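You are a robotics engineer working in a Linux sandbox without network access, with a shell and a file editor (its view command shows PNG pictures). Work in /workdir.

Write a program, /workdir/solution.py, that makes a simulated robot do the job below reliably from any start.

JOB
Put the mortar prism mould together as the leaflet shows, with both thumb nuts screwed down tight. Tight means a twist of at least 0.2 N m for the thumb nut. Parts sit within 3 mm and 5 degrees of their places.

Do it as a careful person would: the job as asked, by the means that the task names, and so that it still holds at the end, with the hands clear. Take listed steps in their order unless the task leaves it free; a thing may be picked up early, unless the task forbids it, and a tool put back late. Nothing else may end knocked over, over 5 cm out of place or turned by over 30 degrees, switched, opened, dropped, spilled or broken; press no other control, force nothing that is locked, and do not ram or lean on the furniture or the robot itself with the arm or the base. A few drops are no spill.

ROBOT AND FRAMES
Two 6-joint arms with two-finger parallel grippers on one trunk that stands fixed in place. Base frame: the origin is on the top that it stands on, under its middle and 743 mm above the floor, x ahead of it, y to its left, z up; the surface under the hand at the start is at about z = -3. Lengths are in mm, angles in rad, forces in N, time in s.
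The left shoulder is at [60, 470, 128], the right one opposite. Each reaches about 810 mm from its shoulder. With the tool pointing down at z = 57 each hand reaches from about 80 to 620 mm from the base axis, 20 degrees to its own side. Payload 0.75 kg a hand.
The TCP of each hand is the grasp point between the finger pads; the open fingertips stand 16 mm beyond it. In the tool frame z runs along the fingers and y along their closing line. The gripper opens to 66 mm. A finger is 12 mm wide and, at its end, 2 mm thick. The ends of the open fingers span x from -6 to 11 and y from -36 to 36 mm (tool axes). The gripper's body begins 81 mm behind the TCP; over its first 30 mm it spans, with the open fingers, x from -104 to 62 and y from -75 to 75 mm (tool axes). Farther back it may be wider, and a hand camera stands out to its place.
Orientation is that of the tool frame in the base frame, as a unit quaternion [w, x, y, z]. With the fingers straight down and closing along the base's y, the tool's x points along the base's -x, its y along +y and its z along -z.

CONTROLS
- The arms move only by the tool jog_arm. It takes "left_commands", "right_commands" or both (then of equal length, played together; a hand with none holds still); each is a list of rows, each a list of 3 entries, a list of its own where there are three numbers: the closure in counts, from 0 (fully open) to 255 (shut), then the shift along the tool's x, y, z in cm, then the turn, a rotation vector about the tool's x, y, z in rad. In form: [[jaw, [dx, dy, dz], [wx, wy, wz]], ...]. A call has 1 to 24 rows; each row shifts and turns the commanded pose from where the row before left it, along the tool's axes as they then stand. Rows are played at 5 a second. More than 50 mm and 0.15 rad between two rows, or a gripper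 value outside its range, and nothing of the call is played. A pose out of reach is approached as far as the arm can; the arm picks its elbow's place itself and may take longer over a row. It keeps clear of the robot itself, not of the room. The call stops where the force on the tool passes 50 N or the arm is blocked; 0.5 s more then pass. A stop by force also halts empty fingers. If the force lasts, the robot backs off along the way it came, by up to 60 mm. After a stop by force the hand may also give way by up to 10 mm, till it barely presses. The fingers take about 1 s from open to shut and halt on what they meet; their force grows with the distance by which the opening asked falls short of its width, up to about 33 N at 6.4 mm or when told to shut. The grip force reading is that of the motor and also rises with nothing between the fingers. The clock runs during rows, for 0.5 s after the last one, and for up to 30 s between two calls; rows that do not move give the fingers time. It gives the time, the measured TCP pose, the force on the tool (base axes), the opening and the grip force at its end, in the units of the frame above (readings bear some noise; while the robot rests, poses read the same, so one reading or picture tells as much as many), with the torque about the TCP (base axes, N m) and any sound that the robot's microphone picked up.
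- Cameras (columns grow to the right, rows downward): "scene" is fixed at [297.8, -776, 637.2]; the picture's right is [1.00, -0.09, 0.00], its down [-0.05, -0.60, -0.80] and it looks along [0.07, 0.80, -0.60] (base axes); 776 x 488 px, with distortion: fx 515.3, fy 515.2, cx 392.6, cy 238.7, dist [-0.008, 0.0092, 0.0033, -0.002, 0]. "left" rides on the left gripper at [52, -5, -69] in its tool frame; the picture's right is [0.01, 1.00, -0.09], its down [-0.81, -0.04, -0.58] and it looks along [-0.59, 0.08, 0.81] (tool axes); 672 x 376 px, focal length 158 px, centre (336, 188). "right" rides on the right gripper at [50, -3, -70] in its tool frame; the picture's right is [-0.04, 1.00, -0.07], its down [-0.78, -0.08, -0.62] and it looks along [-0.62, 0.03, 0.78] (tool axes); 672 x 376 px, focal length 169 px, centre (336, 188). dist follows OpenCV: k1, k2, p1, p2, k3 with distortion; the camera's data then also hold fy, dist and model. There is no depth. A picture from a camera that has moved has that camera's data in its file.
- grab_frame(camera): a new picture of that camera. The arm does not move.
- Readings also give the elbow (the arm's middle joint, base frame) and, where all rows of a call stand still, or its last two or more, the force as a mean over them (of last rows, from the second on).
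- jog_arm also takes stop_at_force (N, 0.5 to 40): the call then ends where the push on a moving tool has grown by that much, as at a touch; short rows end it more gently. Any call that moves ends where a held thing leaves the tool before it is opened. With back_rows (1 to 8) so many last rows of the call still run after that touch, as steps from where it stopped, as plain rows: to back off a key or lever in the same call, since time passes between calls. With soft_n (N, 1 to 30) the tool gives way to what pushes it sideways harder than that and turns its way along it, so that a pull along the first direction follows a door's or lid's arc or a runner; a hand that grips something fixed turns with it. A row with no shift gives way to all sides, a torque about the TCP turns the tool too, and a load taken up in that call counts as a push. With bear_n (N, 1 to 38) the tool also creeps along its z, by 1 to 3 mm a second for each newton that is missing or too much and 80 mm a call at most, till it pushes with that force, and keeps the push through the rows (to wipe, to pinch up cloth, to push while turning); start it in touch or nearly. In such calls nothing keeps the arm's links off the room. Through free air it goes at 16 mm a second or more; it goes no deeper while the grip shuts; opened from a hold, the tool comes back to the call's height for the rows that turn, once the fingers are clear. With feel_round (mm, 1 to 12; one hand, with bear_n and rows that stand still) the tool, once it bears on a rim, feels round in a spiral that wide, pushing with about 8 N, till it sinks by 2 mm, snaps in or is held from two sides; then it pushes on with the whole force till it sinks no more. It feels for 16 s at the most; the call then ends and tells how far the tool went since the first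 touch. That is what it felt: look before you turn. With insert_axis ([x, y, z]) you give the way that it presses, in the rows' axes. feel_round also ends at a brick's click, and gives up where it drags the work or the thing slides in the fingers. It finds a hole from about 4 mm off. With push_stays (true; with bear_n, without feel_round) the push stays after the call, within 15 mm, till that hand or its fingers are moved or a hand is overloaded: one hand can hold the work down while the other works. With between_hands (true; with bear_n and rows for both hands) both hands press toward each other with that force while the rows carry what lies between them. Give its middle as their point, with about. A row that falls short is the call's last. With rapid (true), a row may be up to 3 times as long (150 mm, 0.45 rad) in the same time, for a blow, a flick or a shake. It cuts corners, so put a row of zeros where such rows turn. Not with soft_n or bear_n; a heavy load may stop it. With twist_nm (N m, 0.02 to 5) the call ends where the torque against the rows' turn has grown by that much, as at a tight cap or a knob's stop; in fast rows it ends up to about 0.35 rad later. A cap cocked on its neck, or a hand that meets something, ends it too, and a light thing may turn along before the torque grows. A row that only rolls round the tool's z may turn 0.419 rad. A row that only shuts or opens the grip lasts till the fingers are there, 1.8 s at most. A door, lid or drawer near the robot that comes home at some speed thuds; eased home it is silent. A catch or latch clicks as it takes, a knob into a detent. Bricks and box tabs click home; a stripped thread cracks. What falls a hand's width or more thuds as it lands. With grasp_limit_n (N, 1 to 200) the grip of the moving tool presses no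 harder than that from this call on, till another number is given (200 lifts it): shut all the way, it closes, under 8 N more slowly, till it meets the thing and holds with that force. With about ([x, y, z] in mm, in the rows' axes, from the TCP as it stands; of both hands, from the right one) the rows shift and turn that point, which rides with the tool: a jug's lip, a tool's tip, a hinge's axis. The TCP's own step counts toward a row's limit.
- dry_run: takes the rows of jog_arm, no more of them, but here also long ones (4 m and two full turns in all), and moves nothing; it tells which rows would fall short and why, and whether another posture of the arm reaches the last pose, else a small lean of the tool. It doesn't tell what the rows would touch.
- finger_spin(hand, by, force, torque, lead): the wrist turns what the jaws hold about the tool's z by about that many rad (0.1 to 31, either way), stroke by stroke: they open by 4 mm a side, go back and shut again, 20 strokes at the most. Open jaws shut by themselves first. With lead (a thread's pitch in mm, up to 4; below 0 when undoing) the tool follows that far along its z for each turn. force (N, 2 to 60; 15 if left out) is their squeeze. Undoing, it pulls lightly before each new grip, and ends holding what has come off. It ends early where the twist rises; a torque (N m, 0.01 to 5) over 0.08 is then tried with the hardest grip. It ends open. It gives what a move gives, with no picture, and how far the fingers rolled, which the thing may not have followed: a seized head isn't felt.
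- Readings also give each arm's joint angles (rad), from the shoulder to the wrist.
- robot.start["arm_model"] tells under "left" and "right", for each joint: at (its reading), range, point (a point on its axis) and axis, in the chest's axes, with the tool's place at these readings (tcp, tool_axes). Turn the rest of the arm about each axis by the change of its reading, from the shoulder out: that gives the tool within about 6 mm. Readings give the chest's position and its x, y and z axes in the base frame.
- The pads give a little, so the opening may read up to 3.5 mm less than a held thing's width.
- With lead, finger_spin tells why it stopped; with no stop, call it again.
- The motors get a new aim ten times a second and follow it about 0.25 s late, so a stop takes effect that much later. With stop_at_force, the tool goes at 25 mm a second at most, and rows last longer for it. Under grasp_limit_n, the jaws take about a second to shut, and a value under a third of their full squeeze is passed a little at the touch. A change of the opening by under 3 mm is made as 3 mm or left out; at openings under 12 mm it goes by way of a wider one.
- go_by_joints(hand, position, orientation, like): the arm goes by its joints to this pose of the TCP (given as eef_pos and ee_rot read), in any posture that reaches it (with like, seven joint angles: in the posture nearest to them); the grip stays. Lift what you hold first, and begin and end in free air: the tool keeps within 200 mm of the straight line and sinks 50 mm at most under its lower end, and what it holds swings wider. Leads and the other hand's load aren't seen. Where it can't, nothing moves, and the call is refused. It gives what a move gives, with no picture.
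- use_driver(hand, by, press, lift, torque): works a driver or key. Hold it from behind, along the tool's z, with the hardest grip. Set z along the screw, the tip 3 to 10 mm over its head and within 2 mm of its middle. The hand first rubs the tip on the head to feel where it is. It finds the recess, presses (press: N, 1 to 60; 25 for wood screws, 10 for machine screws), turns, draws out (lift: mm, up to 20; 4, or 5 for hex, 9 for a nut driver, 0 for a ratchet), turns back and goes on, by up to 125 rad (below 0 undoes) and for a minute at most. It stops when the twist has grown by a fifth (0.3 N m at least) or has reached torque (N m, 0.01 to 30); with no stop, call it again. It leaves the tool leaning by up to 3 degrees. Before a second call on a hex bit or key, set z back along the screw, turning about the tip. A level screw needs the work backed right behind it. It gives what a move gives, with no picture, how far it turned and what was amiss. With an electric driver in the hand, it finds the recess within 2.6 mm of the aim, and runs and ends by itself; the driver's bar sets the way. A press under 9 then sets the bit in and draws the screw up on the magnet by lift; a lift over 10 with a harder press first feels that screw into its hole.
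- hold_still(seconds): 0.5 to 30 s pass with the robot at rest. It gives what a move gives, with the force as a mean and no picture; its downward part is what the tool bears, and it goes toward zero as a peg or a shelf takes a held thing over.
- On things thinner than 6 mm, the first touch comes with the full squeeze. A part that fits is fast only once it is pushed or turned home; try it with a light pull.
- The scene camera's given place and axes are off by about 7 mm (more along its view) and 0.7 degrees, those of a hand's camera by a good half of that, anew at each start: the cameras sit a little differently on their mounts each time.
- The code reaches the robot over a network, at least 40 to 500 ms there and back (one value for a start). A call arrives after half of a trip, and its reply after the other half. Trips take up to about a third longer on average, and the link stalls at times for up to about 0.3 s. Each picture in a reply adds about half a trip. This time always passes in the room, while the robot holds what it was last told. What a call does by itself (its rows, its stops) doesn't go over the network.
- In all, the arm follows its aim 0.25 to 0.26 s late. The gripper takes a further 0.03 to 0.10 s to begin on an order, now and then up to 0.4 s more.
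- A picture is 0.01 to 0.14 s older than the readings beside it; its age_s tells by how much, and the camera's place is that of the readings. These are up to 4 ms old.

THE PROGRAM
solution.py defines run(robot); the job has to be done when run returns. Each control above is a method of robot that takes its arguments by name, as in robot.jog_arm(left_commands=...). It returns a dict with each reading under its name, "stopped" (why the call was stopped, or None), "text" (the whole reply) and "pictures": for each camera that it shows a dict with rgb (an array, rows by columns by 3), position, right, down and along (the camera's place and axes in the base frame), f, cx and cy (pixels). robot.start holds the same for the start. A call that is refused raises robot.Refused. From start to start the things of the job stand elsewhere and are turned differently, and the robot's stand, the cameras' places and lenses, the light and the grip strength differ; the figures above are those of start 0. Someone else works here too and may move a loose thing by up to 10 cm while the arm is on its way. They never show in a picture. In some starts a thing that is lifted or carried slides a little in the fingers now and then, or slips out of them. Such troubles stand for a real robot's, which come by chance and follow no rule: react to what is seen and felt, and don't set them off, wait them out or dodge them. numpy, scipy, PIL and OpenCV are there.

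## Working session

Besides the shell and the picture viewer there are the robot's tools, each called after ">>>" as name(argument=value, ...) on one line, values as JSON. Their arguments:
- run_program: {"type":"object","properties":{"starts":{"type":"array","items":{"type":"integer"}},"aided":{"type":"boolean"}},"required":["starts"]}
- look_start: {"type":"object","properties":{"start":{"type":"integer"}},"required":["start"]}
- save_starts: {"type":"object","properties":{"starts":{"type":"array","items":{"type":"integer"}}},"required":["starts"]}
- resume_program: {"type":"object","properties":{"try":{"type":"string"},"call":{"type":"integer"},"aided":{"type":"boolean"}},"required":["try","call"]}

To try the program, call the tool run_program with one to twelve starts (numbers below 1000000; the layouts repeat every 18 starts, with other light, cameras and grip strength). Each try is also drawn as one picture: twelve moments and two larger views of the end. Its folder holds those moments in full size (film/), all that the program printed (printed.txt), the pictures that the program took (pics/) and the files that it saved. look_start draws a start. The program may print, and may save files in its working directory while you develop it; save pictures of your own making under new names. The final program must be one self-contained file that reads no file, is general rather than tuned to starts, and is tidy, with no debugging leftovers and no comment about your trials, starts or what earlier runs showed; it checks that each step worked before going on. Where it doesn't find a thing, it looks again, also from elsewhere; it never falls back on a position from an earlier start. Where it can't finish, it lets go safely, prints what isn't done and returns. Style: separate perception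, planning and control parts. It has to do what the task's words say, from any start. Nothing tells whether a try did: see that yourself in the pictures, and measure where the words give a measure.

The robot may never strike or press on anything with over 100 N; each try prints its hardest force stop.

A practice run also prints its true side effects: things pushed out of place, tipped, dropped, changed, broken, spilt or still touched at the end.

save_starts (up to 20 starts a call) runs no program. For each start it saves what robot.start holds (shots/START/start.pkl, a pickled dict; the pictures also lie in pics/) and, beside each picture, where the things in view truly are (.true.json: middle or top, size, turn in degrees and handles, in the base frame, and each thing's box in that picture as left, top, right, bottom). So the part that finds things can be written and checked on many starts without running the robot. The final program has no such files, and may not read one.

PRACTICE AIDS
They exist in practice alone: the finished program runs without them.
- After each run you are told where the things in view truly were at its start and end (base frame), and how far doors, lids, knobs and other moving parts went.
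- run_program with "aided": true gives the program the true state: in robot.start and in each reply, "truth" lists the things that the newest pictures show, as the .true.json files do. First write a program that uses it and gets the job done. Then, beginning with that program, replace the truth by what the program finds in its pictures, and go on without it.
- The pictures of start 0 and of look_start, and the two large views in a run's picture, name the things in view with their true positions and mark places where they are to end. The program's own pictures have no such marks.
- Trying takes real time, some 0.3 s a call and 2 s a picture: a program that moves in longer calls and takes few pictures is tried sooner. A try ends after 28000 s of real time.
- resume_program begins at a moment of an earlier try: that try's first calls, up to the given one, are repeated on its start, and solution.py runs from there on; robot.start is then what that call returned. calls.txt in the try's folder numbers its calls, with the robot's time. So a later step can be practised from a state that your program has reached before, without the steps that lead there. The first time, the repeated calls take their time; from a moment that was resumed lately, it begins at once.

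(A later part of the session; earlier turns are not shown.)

View /tmp/a.png

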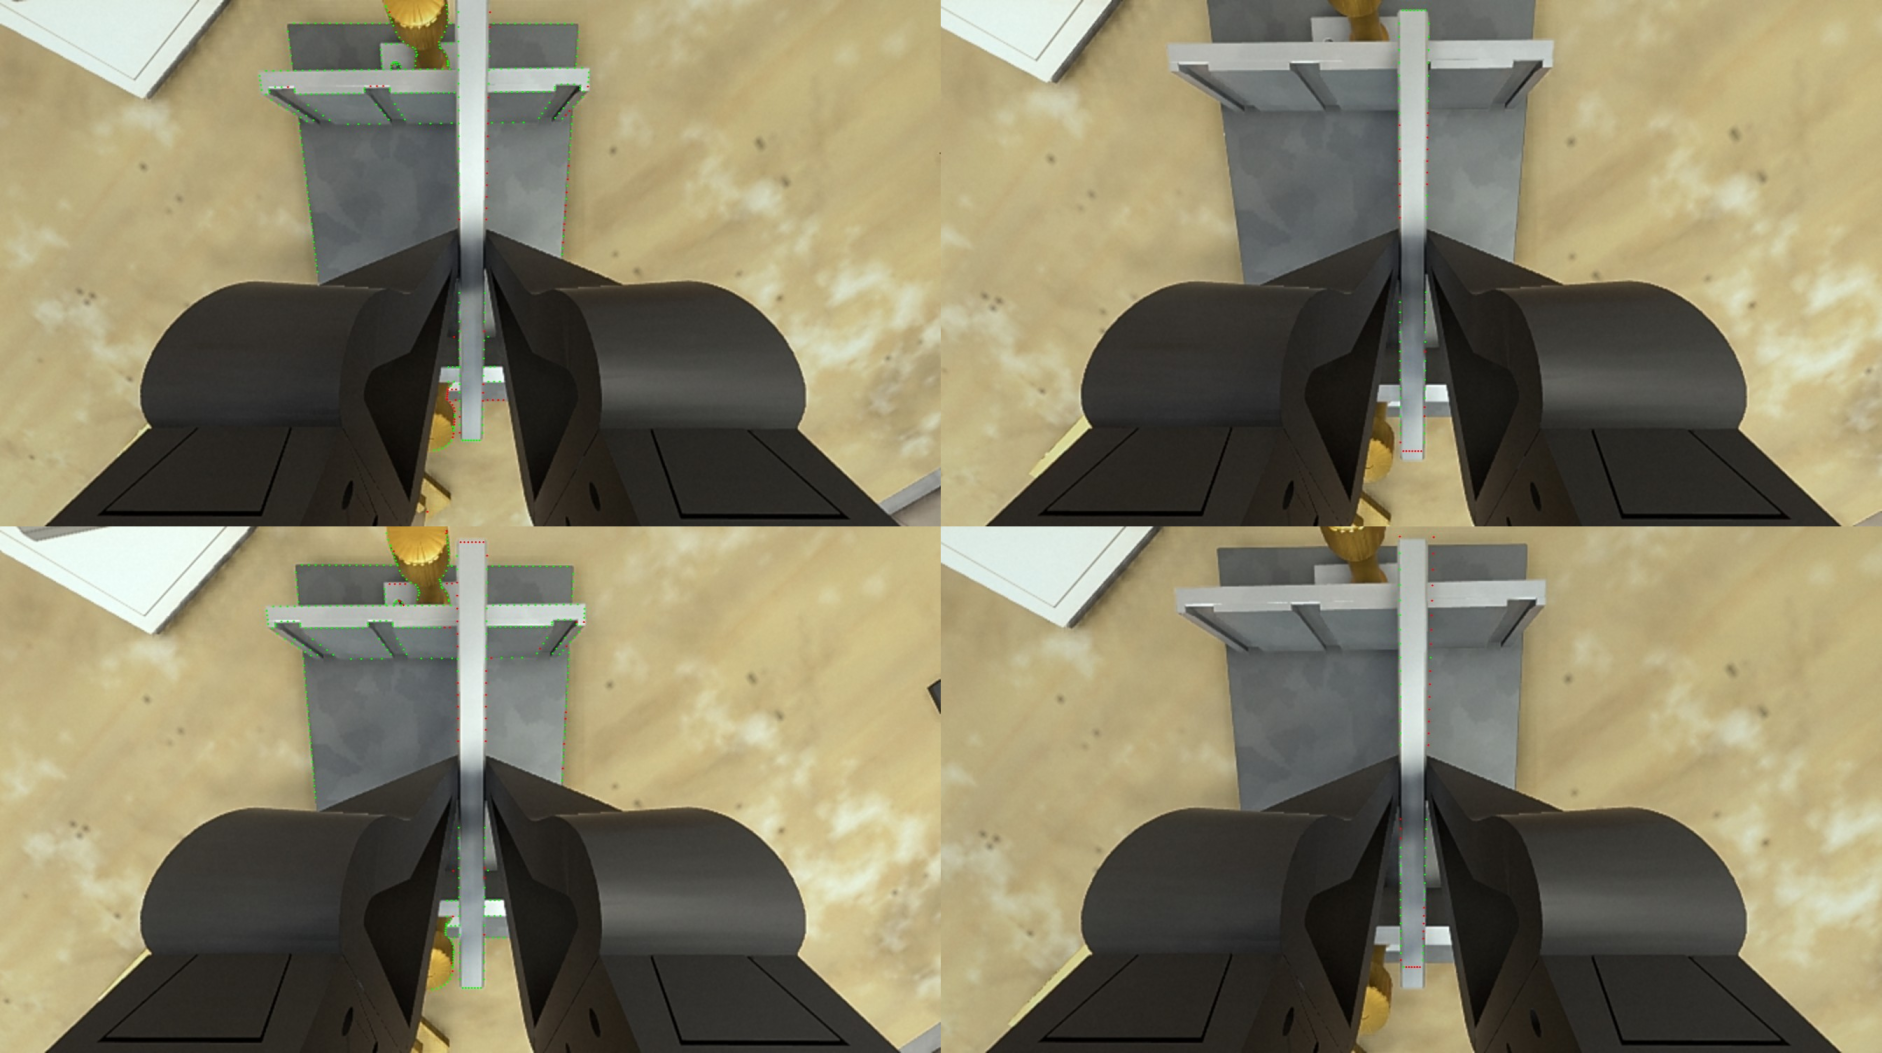

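```bash
cd /workdir/dev; wc -l src/*.py; cat src/00_head.py src/10_shapes.py src/20_model.py
```

```text
    98 src/00_head.py
   213 src/10_shapes.py
   216 src/20_model.py
   298 src/30_view.py
   100 src/35_search.py
   299 src/40_scene.py
   211 src/50_plan.py
   221 src/60_control.py
   376 src/70_job.py
  2032 total
"""Assemble the mortar prism mould: two end plates, two thumb nuts, four dividers.

The file has five parts: geometry and models, perception, planning, control, and the job.
Lengths are in mm and angles in rad; poses are 4 x 4 matrices in the robot's base frame.
"""
import itertools
import math
from collections import defaultdict, namedtuple
from functools import cached_property, partial

import cv2
import numpy as np
from scipy.spatial.transform import Rotation

DEG = math.pi / 180
UP = np.array([0.0, 0.0, 1.0])


class Trouble(Exception):
    """A step did not work as it should."""


# ======================================================================================
# Geometry and models
# ======================================================================================

def pose(rotation=np.eye(3), position=(0, 0, 0)):
    matrix = np.eye(4)
    matrix[:3, :3] = rotation
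    matrix[:3, 3] = position
    return matrix


def shift(x=0.0, y=0.0, z=0.0):
    return pose(position=(x, y, z))


def turn(x=0.0, y=0.0, z=0.0):
    """The pose of a rotation vector."""
    return pose(cv2.Rodrigues(np.array([x, y, z], float))[0])


def down(yaw=0.0):
    """A tool that points straight down."""
    return turn(z=yaw) @ turn(y=math.pi)


def twist(six):
    """The pose of a shift and a rotation vector."""
    return pose(cv2.Rodrigues(np.array(six[3:], float))[0], six[:3])


def inverse(matrix):
    return np.linalg.inv(matrix)


def carry(matrix, points):
    return np.asarray(points, float) @ matrix[:3, :3].T + matrix[:3, 3]


def rotation_vector(matrix):
    return Rotation.from_matrix(matrix[:3, :3]).as_rotvec()


def difference(goal, now):
    """Shift and rotation vector, in base axes, that lead from one pose to another."""
    return np.r_[goal[:3, 3] - now[:3, 3], rotation_vector(goal[:3, :3] @ now[:3, :3].T)]


def between(start, end, share):
    step = difference(end, start) * share
    return pose(turn(*step[3:])[:3, :3] @ start[:3, :3], start[:3, 3] + step[:3])


def along(start, end):
    """The frame at the start of a line, with x along it and z as upright as can be."""
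    x = unit(np.subtract(end, start))
    y = unit(np.cross(UP, x))
    return pose(np.column_stack([x, y, np.cross(x, y)]), start)


def norm(vector):
    return float(np.linalg.norm(vector))


def unit(vector):
    return np.asarray(vector, float) / max(norm(vector), 1e-9)


def heading(vector):
    return math.atan2(vector[1], vector[0])


def lean(matrix):
    """Angle between a pose's z axis and the vertical."""
    return math.acos(np.clip(matrix[2, 2], -1, 1))


class Shape:
    """A body made of boxes and upright cylinders, with sample points on its sharp edges."""

    def __init__(self, middle=(0, 0, 0), brass=False):
        self.middle = np.array(middle, float)
        self.brass = brass                   # known by its colour's outline, not by all its edges
        self.boxes = []                      # (low corner, high corner)
        self.cylinders = []                  # (x, y, radius, bottom, top)
        self.flanks = []                     # (radius, heights) on the outline of a round body
        self.ridges = []                     # (start, end) of the long edges by which it is found
        self.samples = np.zeros((0, 7))      # point, direction of the edge, trust

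    def line(self, start, end, count, trust=1.0):
        start, end = np.array(start, float), np.array(end, float)
        share = np.arange(1, count + 1)[:, None] / (count + 1)
        rest = np.tile(np.r_[unit(end - start), trust], (count, 1))
        self.samples = np.vstack([self.samples, np.c_[start + share * (end - start), rest]])

    def rectangle(self, x, y, z, counts, trust=1.0):
        for side in (-1, 1):
            self.line((-x, side * y, z), (x, side * y, z), counts[0], trust)
            self.line((side * x, -y, z), (side * x, y, z), counts[1], trust)

    def circle(self, x, y, z, radius, count, trust=1.0):
        angle = (np.arange(count) + 0.5) * 2 * math.pi / count
        cos, sin, one = np.cos(angle), np.sin(angle), np.ones(count)
        ring = np.c_[x + radius * cos, y + radius * sin, z * one, -sin, cos, 0 * one, trust * one]
        self.samples = np.vstack([self.samples, ring])

    def edges(self, eye):
        """The edge samples, with those of the outline that round bodies show to this eye."""
        rows = [self.samples]
        for radius, heights in self.flanks:
            spread = math.acos(min(1.0, radius / max(norm(eye[:2]), 1e-6)))
            for angle in (heading(eye) - spread, heading(eye) + spread):
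                x, y = radius * math.cos(angle), radius * math.sin(angle)
                rows.append([(x, y, z, 0, 0, 1, 1) for z in heights])
        return np.vstack(rows)

    @cached_property
    def skin(self):
        """Some points on the main faces, each with the face's normal."""
        rows = []
        for (low, high), normal in itertools.product(self.boxes[:2], np.vstack([np.eye(3), -np.eye(3)])):
            middle, half = np.add(low, high) / 2, np.subtract(high, low) / 2
            shares = [[n] if n else [0] if h < 8 else [-0.75, 0.75] if h < 40 else [-0.9, -0.3, 0.3, 0.9]
                      for n, h in zip(normal, half)]
            rows += [np.r_[middle + half * share, normal] for share in itertools.product(*shares)]
        for (x, y, radius, bottom, top), (u, v) in itertools.product(self.cylinders, ((1, 0), (0, 1), (-1, 0), (0, -1))):
            rows.append((x + radius * u, y + radius * v, (bottom + top) / 2, u, v, 0))
        return np.array(rows)

    def hides(self, points, eye, margin):
        """Which points the body, grown by the margin, hides from the eye."""
        ray = eye - points
        ray[np.abs(ray) < 1e-9] = 1e-9
        hidden = np.zeros(len(points), bool)
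        for low, high in self.boxes:
            a, b = (np.subtract(low, margin) - points) / ray, (np.add(high, margin) - points) / ray
            hidden |= np.minimum(a, b).max(1).clip(0) < np.maximum(a, b).min(1).clip(None, 1)
        for x, y, radius, bottom, top in self.cylinders:
            offset = points[:, :2] - (x, y)
            square = (ray[:, :2] ** 2).sum(1)
            middle = -(offset * ray[:, :2]).sum(1) / square
            half = np.sqrt((middle ** 2 - ((offset ** 2).sum(1) - (radius + margin) ** 2) / square).clip(0))
            a, b = (bottom - margin - points[:, 2]) / ray[:, 2], (top + margin - points[:, 2]) / ray[:, 2]
            hidden |= (np.maximum(middle - half, np.minimum(a, b)).clip(0)
                       < np.minimum(middle + half, np.maximum(a, b)).clip(None, 1))
        return hidden

    def distance(self, points):
        """Distance of each point from the body, below zero inside it."""
        excesses = [np.maximum(low - points, points - high) for low, high in self.boxes]
        for x, y, radius, bottom, top in self.cylinders:
            excesses.append(np.c_[np.hypot(points[:, 0] - x, points[:, 1] - y) - radius,
                                  np.maximum(bottom - points[:, 2], points[:, 2] - top)])
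        return np.min([np.linalg.norm(e.clip(0), axis=1) + e.max(1).clip(None, 0) for e in excesses], 0)


# The kit's proportions, for walls 40 high. Its true scale is measured.
WALL_HEIGHT = 40.0
BASE_X, BASE_Y, BASE_THICKNESS = 140.0, 95.0, 14.0
STUD_X, STUD_TOP, PIN_Y = 111.9, 18.3, 24.1
WALL_INNER, GROOVE_FLOOR, WALL_OUTER, WALL_Y = -31.05, -27.65, -20.1, 86.0
FOOT_END, FOOT_Y, FOOT_TOP = 13.8, 33.0, 5.0
GROOVES = (-75.3, -25.1, 25.1, 75.3)
DIVIDER_X, DIVIDER_Y, RACK_TOP = 82.5, 4.8, 9.0
NUT_TOP, HEAD_BOTTOM, FLANGE_TOP = 51.5, 37.5, 4.0
HEAD_RADIUS, SHAFT_RADIUS, FLANGE_RADIUS = 13.5, 6.9, 10.2
LEAFLET_X, LEAFLET_LENGTH, LEAFLET_SLOPE = 210.0, 322.0, 53.5 * DEG


def base_shape():
    """Origin: the middle of the top face; x runs from stud to stud."""
    shape = Shape()
    shape.boxes.append(((-BASE_X, -BASE_Y, -BASE_THICKNESS), (BASE_X, BASE_Y, 0)))
    shape.ridges = [((-BASE_X, BASE_Y, 0), (BASE_X, BASE_Y, 0)), ((BASE_X, -BASE_Y, 0), (BASE_X, BASE_Y, 0))]
    shape.rectangle(BASE_X, BASE_Y, 0, (60, 40))
    shape.rectangle(BASE_X, BASE_Y, -BASE_THICKNESS, (30, 20), 0.1)
    for x in (-STUD_X, STUD_X):
        shape.cylinders.append((x, 0, 3, 0, STUD_TOP))
        shape.circle(x, 0, STUD_TOP, 3, 12)
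        for y in (-PIN_Y, PIN_Y):
            shape.circle(x, y, 8, 1.5, 6)
    return shape


def plate_shape():
    """Origin: the lower end of the stud hole; x points from the wall to the foot."""
    shape = Shape((WALL_OUTER, 0, WALL_HEIGHT / 2))
    shape.boxes += [((GROOVE_FLOOR, -WALL_Y, 0), (WALL_OUTER, WALL_Y, WALL_HEIGHT)),
                    ((GROOVE_FLOOR, -FOOT_Y, 0), (FOOT_END, FOOT_Y, FOOT_TOP))]
    shape.ridges = [((x, -WALL_Y, z), (x, WALL_Y, z)) for x in (WALL_OUTER, WALL_INNER) for z in (WALL_HEIGHT, 0)]
    marks = [-WALL_Y] + [y + side * 6.7 for y in GROOVES for side in (-1, 1)] + [WALL_Y]
    for start, end in zip(marks[::2], marks[1::2]):
        shape.boxes.append(((WALL_INNER, start, 0), (WALL_OUTER, end, WALL_HEIGHT)))
        shape.line((WALL_INNER, start, WALL_HEIGHT), (WALL_INNER, end, WALL_HEIGHT), int(end - start) // 3)
        shape.line((WALL_INNER, start, 0), (WALL_INNER, end, 0), int(end - start) // 8, 0.1)
    for y in GROOVES:
        shape.line((GROOVE_FLOOR, y - 6.7, WALL_HEIGHT), (GROOVE_FLOOR, y + 6.7, WALL_HEIGHT), 3)
        for side in (-1, 1):
            shape.line((WALL_INNER, y + side * 6.7, WALL_HEIGHT), (GROOVE_FLOOR, y + side * 6.7, WALL_HEIGHT), 2)
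            shape.line((WALL_INNER, y + side * 5.4, 0), (WALL_INNER, y + side * 5.4, 35), 4, 0.5)
    for side in (-1, 1):
        shape.line((WALL_INNER, side * WALL_Y, WALL_HEIGHT), (WALL_OUTER, side * WALL_Y, WALL_HEIGHT), 4)
        for x in (WALL_INNER, WALL_OUTER):
            shape.line((x, side * WALL_Y, 0), (x, side * WALL_Y, WALL_HEIGHT), 6, 0.5)
        shape.line((WALL_OUTER, side * FOOT_Y, 0), (WALL_OUTER, side * WALL_Y, 0), 6, 0.1)
        shape.line((WALL_OUTER, side * FOOT_Y, FOOT_TOP), (FOOT_END, side * FOOT_Y, FOOT_TOP), 10)
        shape.circle(0, side * PIN_Y, FOOT_TOP, 3.4, 12)
    shape.circle(0, 0, FOOT_TOP, 4.5, 14)
    shape.line((WALL_OUTER, -WALL_Y, WALL_HEIGHT), (WALL_OUTER, WALL_Y, WALL_HEIGHT), 44)
    shape.line((WALL_OUTER, -FOOT_Y, FOOT_TOP), (WALL_OUTER, FOOT_Y, FOOT_TOP), 10, 0.5)
    shape.line((FOOT_END, -FOOT_Y, FOOT_TOP), (FOOT_END, FOOT_Y, FOOT_TOP), 18)
    return shape


def divider_shape():
    """Origin: the middle of the lower edge; x runs along it."""
    shape = Shape((0, 0, WALL_HEIGHT / 2))
    shape.boxes.append(((-DIVIDER_X, -DIVIDER_Y, 0), (DIVIDER_X, DIVIDER_Y, WALL_HEIGHT)))
    shape.ridges = [((-DIVIDER_X, DIVIDER_Y, WALL_HEIGHT), (DIVIDER_X, DIVIDER_Y, WALL_HEIGHT))]
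    shape.rectangle(DIVIDER_X, DIVIDER_Y, WALL_HEIGHT, (40, 7))
    shape.rectangle(DIVIDER_X, DIVIDER_Y, 0, (10, 2), 0.1)
    for x, y in itertools.product((-DIVIDER_X, DIVIDER_X), (-DIVIDER_Y, DIVIDER_Y)):
        shape.line((x, y, 0), (x, y, WALL_HEIGHT), 8, 0.5)
    return shape


def nut_shape():
    """Origin: the mouth of the bore; z points to the knurled head."""
    shape = Shape((0, 0, NUT_TOP / 2), brass=True)
    for radius, bottom, top, count in ((FLANGE_RADIUS, 0, FLANGE_TOP, 2),
                                       (SHAFT_RADIUS, FLANGE_TOP, HEAD_BOTTOM, 14),
                                       (HEAD_RADIUS, HEAD_BOTTOM, NUT_TOP, 6)):
        shape.cylinders.append((0, 0, radius, bottom, top))
        shape.flanks.append((radius, np.linspace(bottom, top, count + 2)[1:-1]))
        if radius > SHAFT_RADIUS:
            shape.circle(0, 0, bottom, radius, int(2.4 * radius))
            shape.circle(0, 0, top, radius, int(2.4 * radius))
    return shape


def leaflet_shape():
    """Origin: the middle of the lower edge; y runs up the sheet. The box includes its stand."""
    shape = Shape((0, LEAFLET_LENGTH / 2, 0))
    shape.boxes.append(((-LEAFLET_X, 0, -150), (LEAFLET_X, LEAFLET_LENGTH, 0)))
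    shape.ridges = [((-LEAFLET_X, 0, 0), (LEAFLET_X, 0, 0))]
    shape.rectangle(LEAFLET_X, LEAFLET_LENGTH / 2, 0, (50, 40))
    shape.samples[:, :3] += shape.middle
    return shape


def block_shape(low, high):
    shape = Shape(np.add(low, high) / 2)
    shape.boxes.append((low, high))
    return shape


def post_shape(radius, height):
    shape = Shape((0, 0, height / 2))
    shape.cylinders.append((0, 0, radius, 0, height))
    return shape


def finger_corners(opening, side):
    """A finger's outline as its camera sees it: knee, tip (three corners) and heel, in the tool frame."""
    corners = np.array([(19.67, 23.34, -35), (9.7, 1.67, 14.5), (9.7, 0, 14.5), (0.1, -0.1, 14.25), (-24.06, 6.63, -52)])
    return (corners + (0, opening / 2, 0)) * (1, side, 1)


def fingers_shape(opening):
    shape = Shape()
    for side in (-1, 1):
        knee, outer, front, back, heel = finger_corners(opening, side)
        shape.line(knee, outer, 25)
        shape.line(front, back, 6)
        shape.line(back, heel, 25)
    return shape


BASE, PLATE, DIVIDER, NUT, LEAFLET, RACK = "base", "end plate", "divider", "thumb nut", "leaflet", "rack"
SHAPES = {BASE: base_shape(), PLATE: plate_shape(), DIVIDER: divider_shape(), NUT: nut_shape(),
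          LEAFLET: leaflet_shape(), RACK: block_shape((-80, -92, 0), (180, 92, RACK_TOP - 1))}
KIT = {PLATE: 2, NUT: 2, DIVIDER: 4}     # in the leaflet's order
GRIP_WIDTH = {PLATE: WALL_OUTER - WALL_INNER, DIVIDER: 2 * DIVIDER_Y, NUT: 2 * HEAD_RADIUS}
# The mast between the arms with its foot, and the arms' feet.
ROBOT_BODIES = [(shift(0, 10), post_shape(58, 70)), (shift(45, 10) @ turn(y=-0.34), post_shape(30, 600)),
                *((shift(60, y), shape) for y in (-470, 470)
                  for shape in (block_shape((-200, -102, 0), (102, 102, 20)), post_shape(68, 110)))]
WEIGHT = {PLATE: 6.3, DIVIDER: 5.0, NUT: 1.0}


class Unknown:
    """Numbers that are fitted to the pictures, with what is expected of them beforehand."""

    def __init__(self, spread, expected=0.0):
        self.spread = np.array(spread, float, ndmin=1)
        self.expected = np.zeros(len(self.spread)) + expected
        self.value = self.expected.copy()


def pose_spread(across, height, tilt, yaw):
    return np.array([across, across, height, tilt, tilt, yaw])


MOVING_JOINTS = [0, 1, 3, 4, 5, 6]
PAD_MIDDLE = (3.0, 0.0, 10.0)


def joint_distance(start, end):
    """About how far the arm's parts go between two postures."""
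    return norm((end - start) * (550, 450, 350, 250, 250, 290))


class ArmModel:
    """One arm's kinematics, with the errors that lie between its readings and the truth.

    The joints are waist, shoulder, elbow, forearm roll, wrist pitch and wrist roll. Both arms
    count them the same way round, from the arm stretched straight up.
    """

    def __init__(self, start, side):
        data = start["arm_model"][side]
        points = np.array(data["point"]) + start["chest position"]
        self.side = side
        self.shoulder, elbow, wrist = points[[1, 3, 5]]
        tool = pose(Rotation.from_matrix(np.transpose(data["tool_axes"])).as_matrix(), start[side + "_eef_pos"])
        self.lengths = (norm(elbow - self.shoulder), norm(wrist - elbow), norm(tool[:3, 3] - wrist))
        mirror = np.sign(data["axis"][0][2])
        ahead, _, above = carry(turn(z=-mirror * data["at"][0]), elbow - self.shoulder)
        self.signs = np.array([mirror, 1, 1, mirror, 1, mirror])
        self.zero = (math.atan2(ahead, above) - data["at"][1]) * np.array([0, 1, -1, 0, 0, 0])
        self.limits = np.take(data["range"], MOVING_JOINTS, 0) + self.zero[:, None]
        self.given_mount = inverse(tool) @ camera_pose(start["pictures"][side])
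        self.mount_error = Unknown([4, 4, 9, 0.4 * DEG, 0.4 * DEG, 0.4 * DEG])
        self.joint_error = Unknown(np.array([1.0, 0.8, 0.8, 3, 2, 3]) * DEG)
        self.sag = Unknown([0.003, 0.003, 0.003])
        self.stand_error = Unknown([1.5, 1.5, 1.5, 0.2 * DEG, 0.2 * DEG, 0.01 * DEG])
        self.drift = None
        self.forget_drift()

    def forget_drift(self, share=1.0):
        """The drift is the error left at one place and load; it is fitted anew at each."""
        self.drift = Unknown(share * pose_spread(1.2, 1.5, 0.35 * DEG, 0.35 * DEG))

    def unknowns(self):
        return [self.mount_error, self.joint_error, self.sag, self.stand_error]

    def mount(self):
        return self.given_mount @ twist(self.mount_error.value)

    def chain(self, joints):
        """The tool's pose as the robot reckons it, and each joint's axis and place."""
        rotation, place, axes, places = np.eye(3), self.shoulder, [], []
        upper, fore, hand = self.lengths
        for angle, axis, length in zip(joints, (2, 1, 1, 2, 1, 2), (0, upper, fore, 0, hand, 0)):
            cos, sin = math.cos(angle), math.sin(angle)
            axes.append(rotation[:, axis])
            places.append(place)
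            rotation = rotation @ (((cos, -sin, 0), (sin, cos, 0), (0, 0, 1)) if axis == 2
                                   else ((cos, 0, sin), (0, 1, 0), (-sin, 0, cos)))
            place = place + length * rotation[:, 2]
        return pose(rotation, place), np.array(axes), np.array(places)

    def reckoned(self, joints):
        return self.chain(joints)[0]

    def jacobian(self, joints, point):
        _, axes, places = self.chain(joints)
        return np.vstack([np.cross(axes, point - places).T, axes.T])

    def solve(self, tool):
        """The joints for a reckoned pose; beyond reach, those of the stretched arm."""
        upper, fore, hand = self.lengths
        x, y, z = tool[:3, 3] - hand * tool[:3, 2] - self.shoulder
        elbow = math.acos(max(-1, min(1, (x * x + y * y + z * z - upper ** 2 - fore ** 2) / (2 * upper * fore))))
        shoulder = math.atan2(math.hypot(x, y), z) - math.atan2(fore * math.sin(elbow), upper + fore * math.cos(elbow))
        waist = math.atan2(y, x)
        rest = (turn(z=waist) @ turn(y=shoulder + elbow)).T @ tool
        return np.array([waist, shoulder, elbow, math.atan2(rest[1, 2], rest[0, 2]),
                         math.atan2(math.hypot(rest[0, 2], rest[1, 2]), rest[2, 2]),
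                         math.atan2(rest[2, 1], -rest[2, 0])])

    def read(self, reading):
        """The joints in a reply: the encoders' coarse steps, refined by the tool's position."""
        joints = np.take(reading[self.side + "_joint angles"], MOVING_JOINTS) * self.signs + self.zero
        place = self.reckoned(joints)[:3, 3]
        effect = self.jacobian(joints, place)[:3]
        miss = reading[self.side + "_eef_pos"] - place
        return joints + effect.T @ np.linalg.solve(effect @ effect.T + 120 ** 2 * np.eye(3), miss)

    def bend(self, joints):
        """How far the true joints lie from their readings."""
        _, axes, places = self.chain(joints)
        levers = np.cross(places[5] - places[[1, 2, 4]], -UP) / self.lengths[0]
        bend = self.joint_error.value.copy()
        bend[[1, 2, 4]] += self.sag.value * (levers * axes[[1, 2, 4]]).sum(1)
        return bend

    def tool(self, joints, drift=None):
        """Where the tool truly is at these readings."""
        return (twist(self.stand_error.value) @ self.reckoned(joints + self.bend(joints))
                @ twist((drift or self.drift).value))

    def joints_for(self, tool):
        """The readings at which the tool truly has this pose."""
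        true = self.solve(inverse(twist(self.stand_error.value)) @ tool @ inverse(twist(self.drift.value)))
        return true - self.bend(true - self.joint_error.value)

    def leeway(self, joints):
        """How far a posture is from the joints' stops, a stretched elbow and a straight wrist."""
        return min((joints - self.limits[:, 0]).min(), (self.limits[:, 1] - joints).min(),
                   joints[2] - 0.25, joints[4] - 0.3)


class Part:
    """A thing of the kit. Its pose counts from its parent: the bench, the base, or a hand that holds it."""

    def __init__(self, name, scale, parent, local, spread, shape=None):
        self.name, self.scale, self.shape = name, scale, shape or SHAPES[name]
        self.parent = self.pivot = self.anchor = self.error = None
        self.seat = None                     # which seat of the mould it has, if any
        self.tight = False                   # of a nut
        self.place(parent, local, spread)

    def place(self, parent, local, spread):
        """The spread counts along the parent's axes, and about the part's middle or the pads that hold it."""
        self.parent, self.error = parent, Unknown(spread)
        self.pivot = shift(*(PAD_MIDDLE if self.held else carry(local, self.size * self.shape.middle)))
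        self.anchor = inverse(self.pivot) @ local

    @property
    def size(self):
        return self.scale.value[0]

    @property
    def fitted(self):
        return self.seat is not None

    @property
    def held(self):
        return isinstance(self.parent, ArmModel)

    def local(self):
        return self.pivot @ twist(self.error.value) @ self.anchor

    def pose(self):
        """In the base frame, or in the tool frame while it is held."""
        return self.local() if self.held else self.parent.pose() @ self.local()

    def matrix(self):
        """Like pose, for points of the unscaled shape."""
        return self.pose() * (self.size, self.size, self.size, 1)

    def middle(self):
        return carry(self.matrix(), self.shape.middle)

    def outline(self):
        return carry(self.matrix(), self.shape.samples[::3, :3])

    def distance(self, points):
        return self.size * self.shape.distance(carry(inverse(self.matrix()), points))

    def unknowns(self):
        return [self.error, self.scale] + ([] if self.held else self.parent.unknowns())


class Bench:
    def __init__(self):
        self.height = Unknown(6.0, -3.0)

    def pose(self):
        return shift(z=self.height.value[0])

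    def unknowns(self):
        return [self.height]


# A place for a part: its pose on the parent, and the height over it from which something guides it.
Place = namedtuple("Place", "parent local entry")


def place_pose(place):
    return place.parent.pose() @ place.local


def seats(base, name):
    """The places that the leaflet gives to the parts of this name."""
    if name == DIVIDER:
        return [Place(base, shift(y=y * base.size), WALL_HEIGHT * base.size) for y in GROOVES]
    height = FOOT_TOP * (name == NUT)
    return [Place(base, turn(z=yaw) @ shift(STUD_X * base.size, 0, height * base.size), (STUD_TOP + 1.7 - height) * base.size)
            for yaw in (0, math.pi)]


def height_over(part, place):
    return part.middle()[2] - carry(place_pose(place), part.size * part.shape.middle)[2]


def is_in(part, seat):
    """Whether a part sits in a seat. A nut need only have the stud in its bore."""
    relative = inverse(place_pose(seat)) @ part.matrix()
    if part.name == NUT:
        return norm(relative[:2, 3]) < 3.5 and relative[2, 3] < 10 * part.size and lean(part.pose()) < 12 * DEG
    stray = part.size * part.shape.distance(carry(relative, part.shape.samples[:, :3]) / part.size).max()
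    return stray < 4.5                       # what misses its pins or grooves is further off
```

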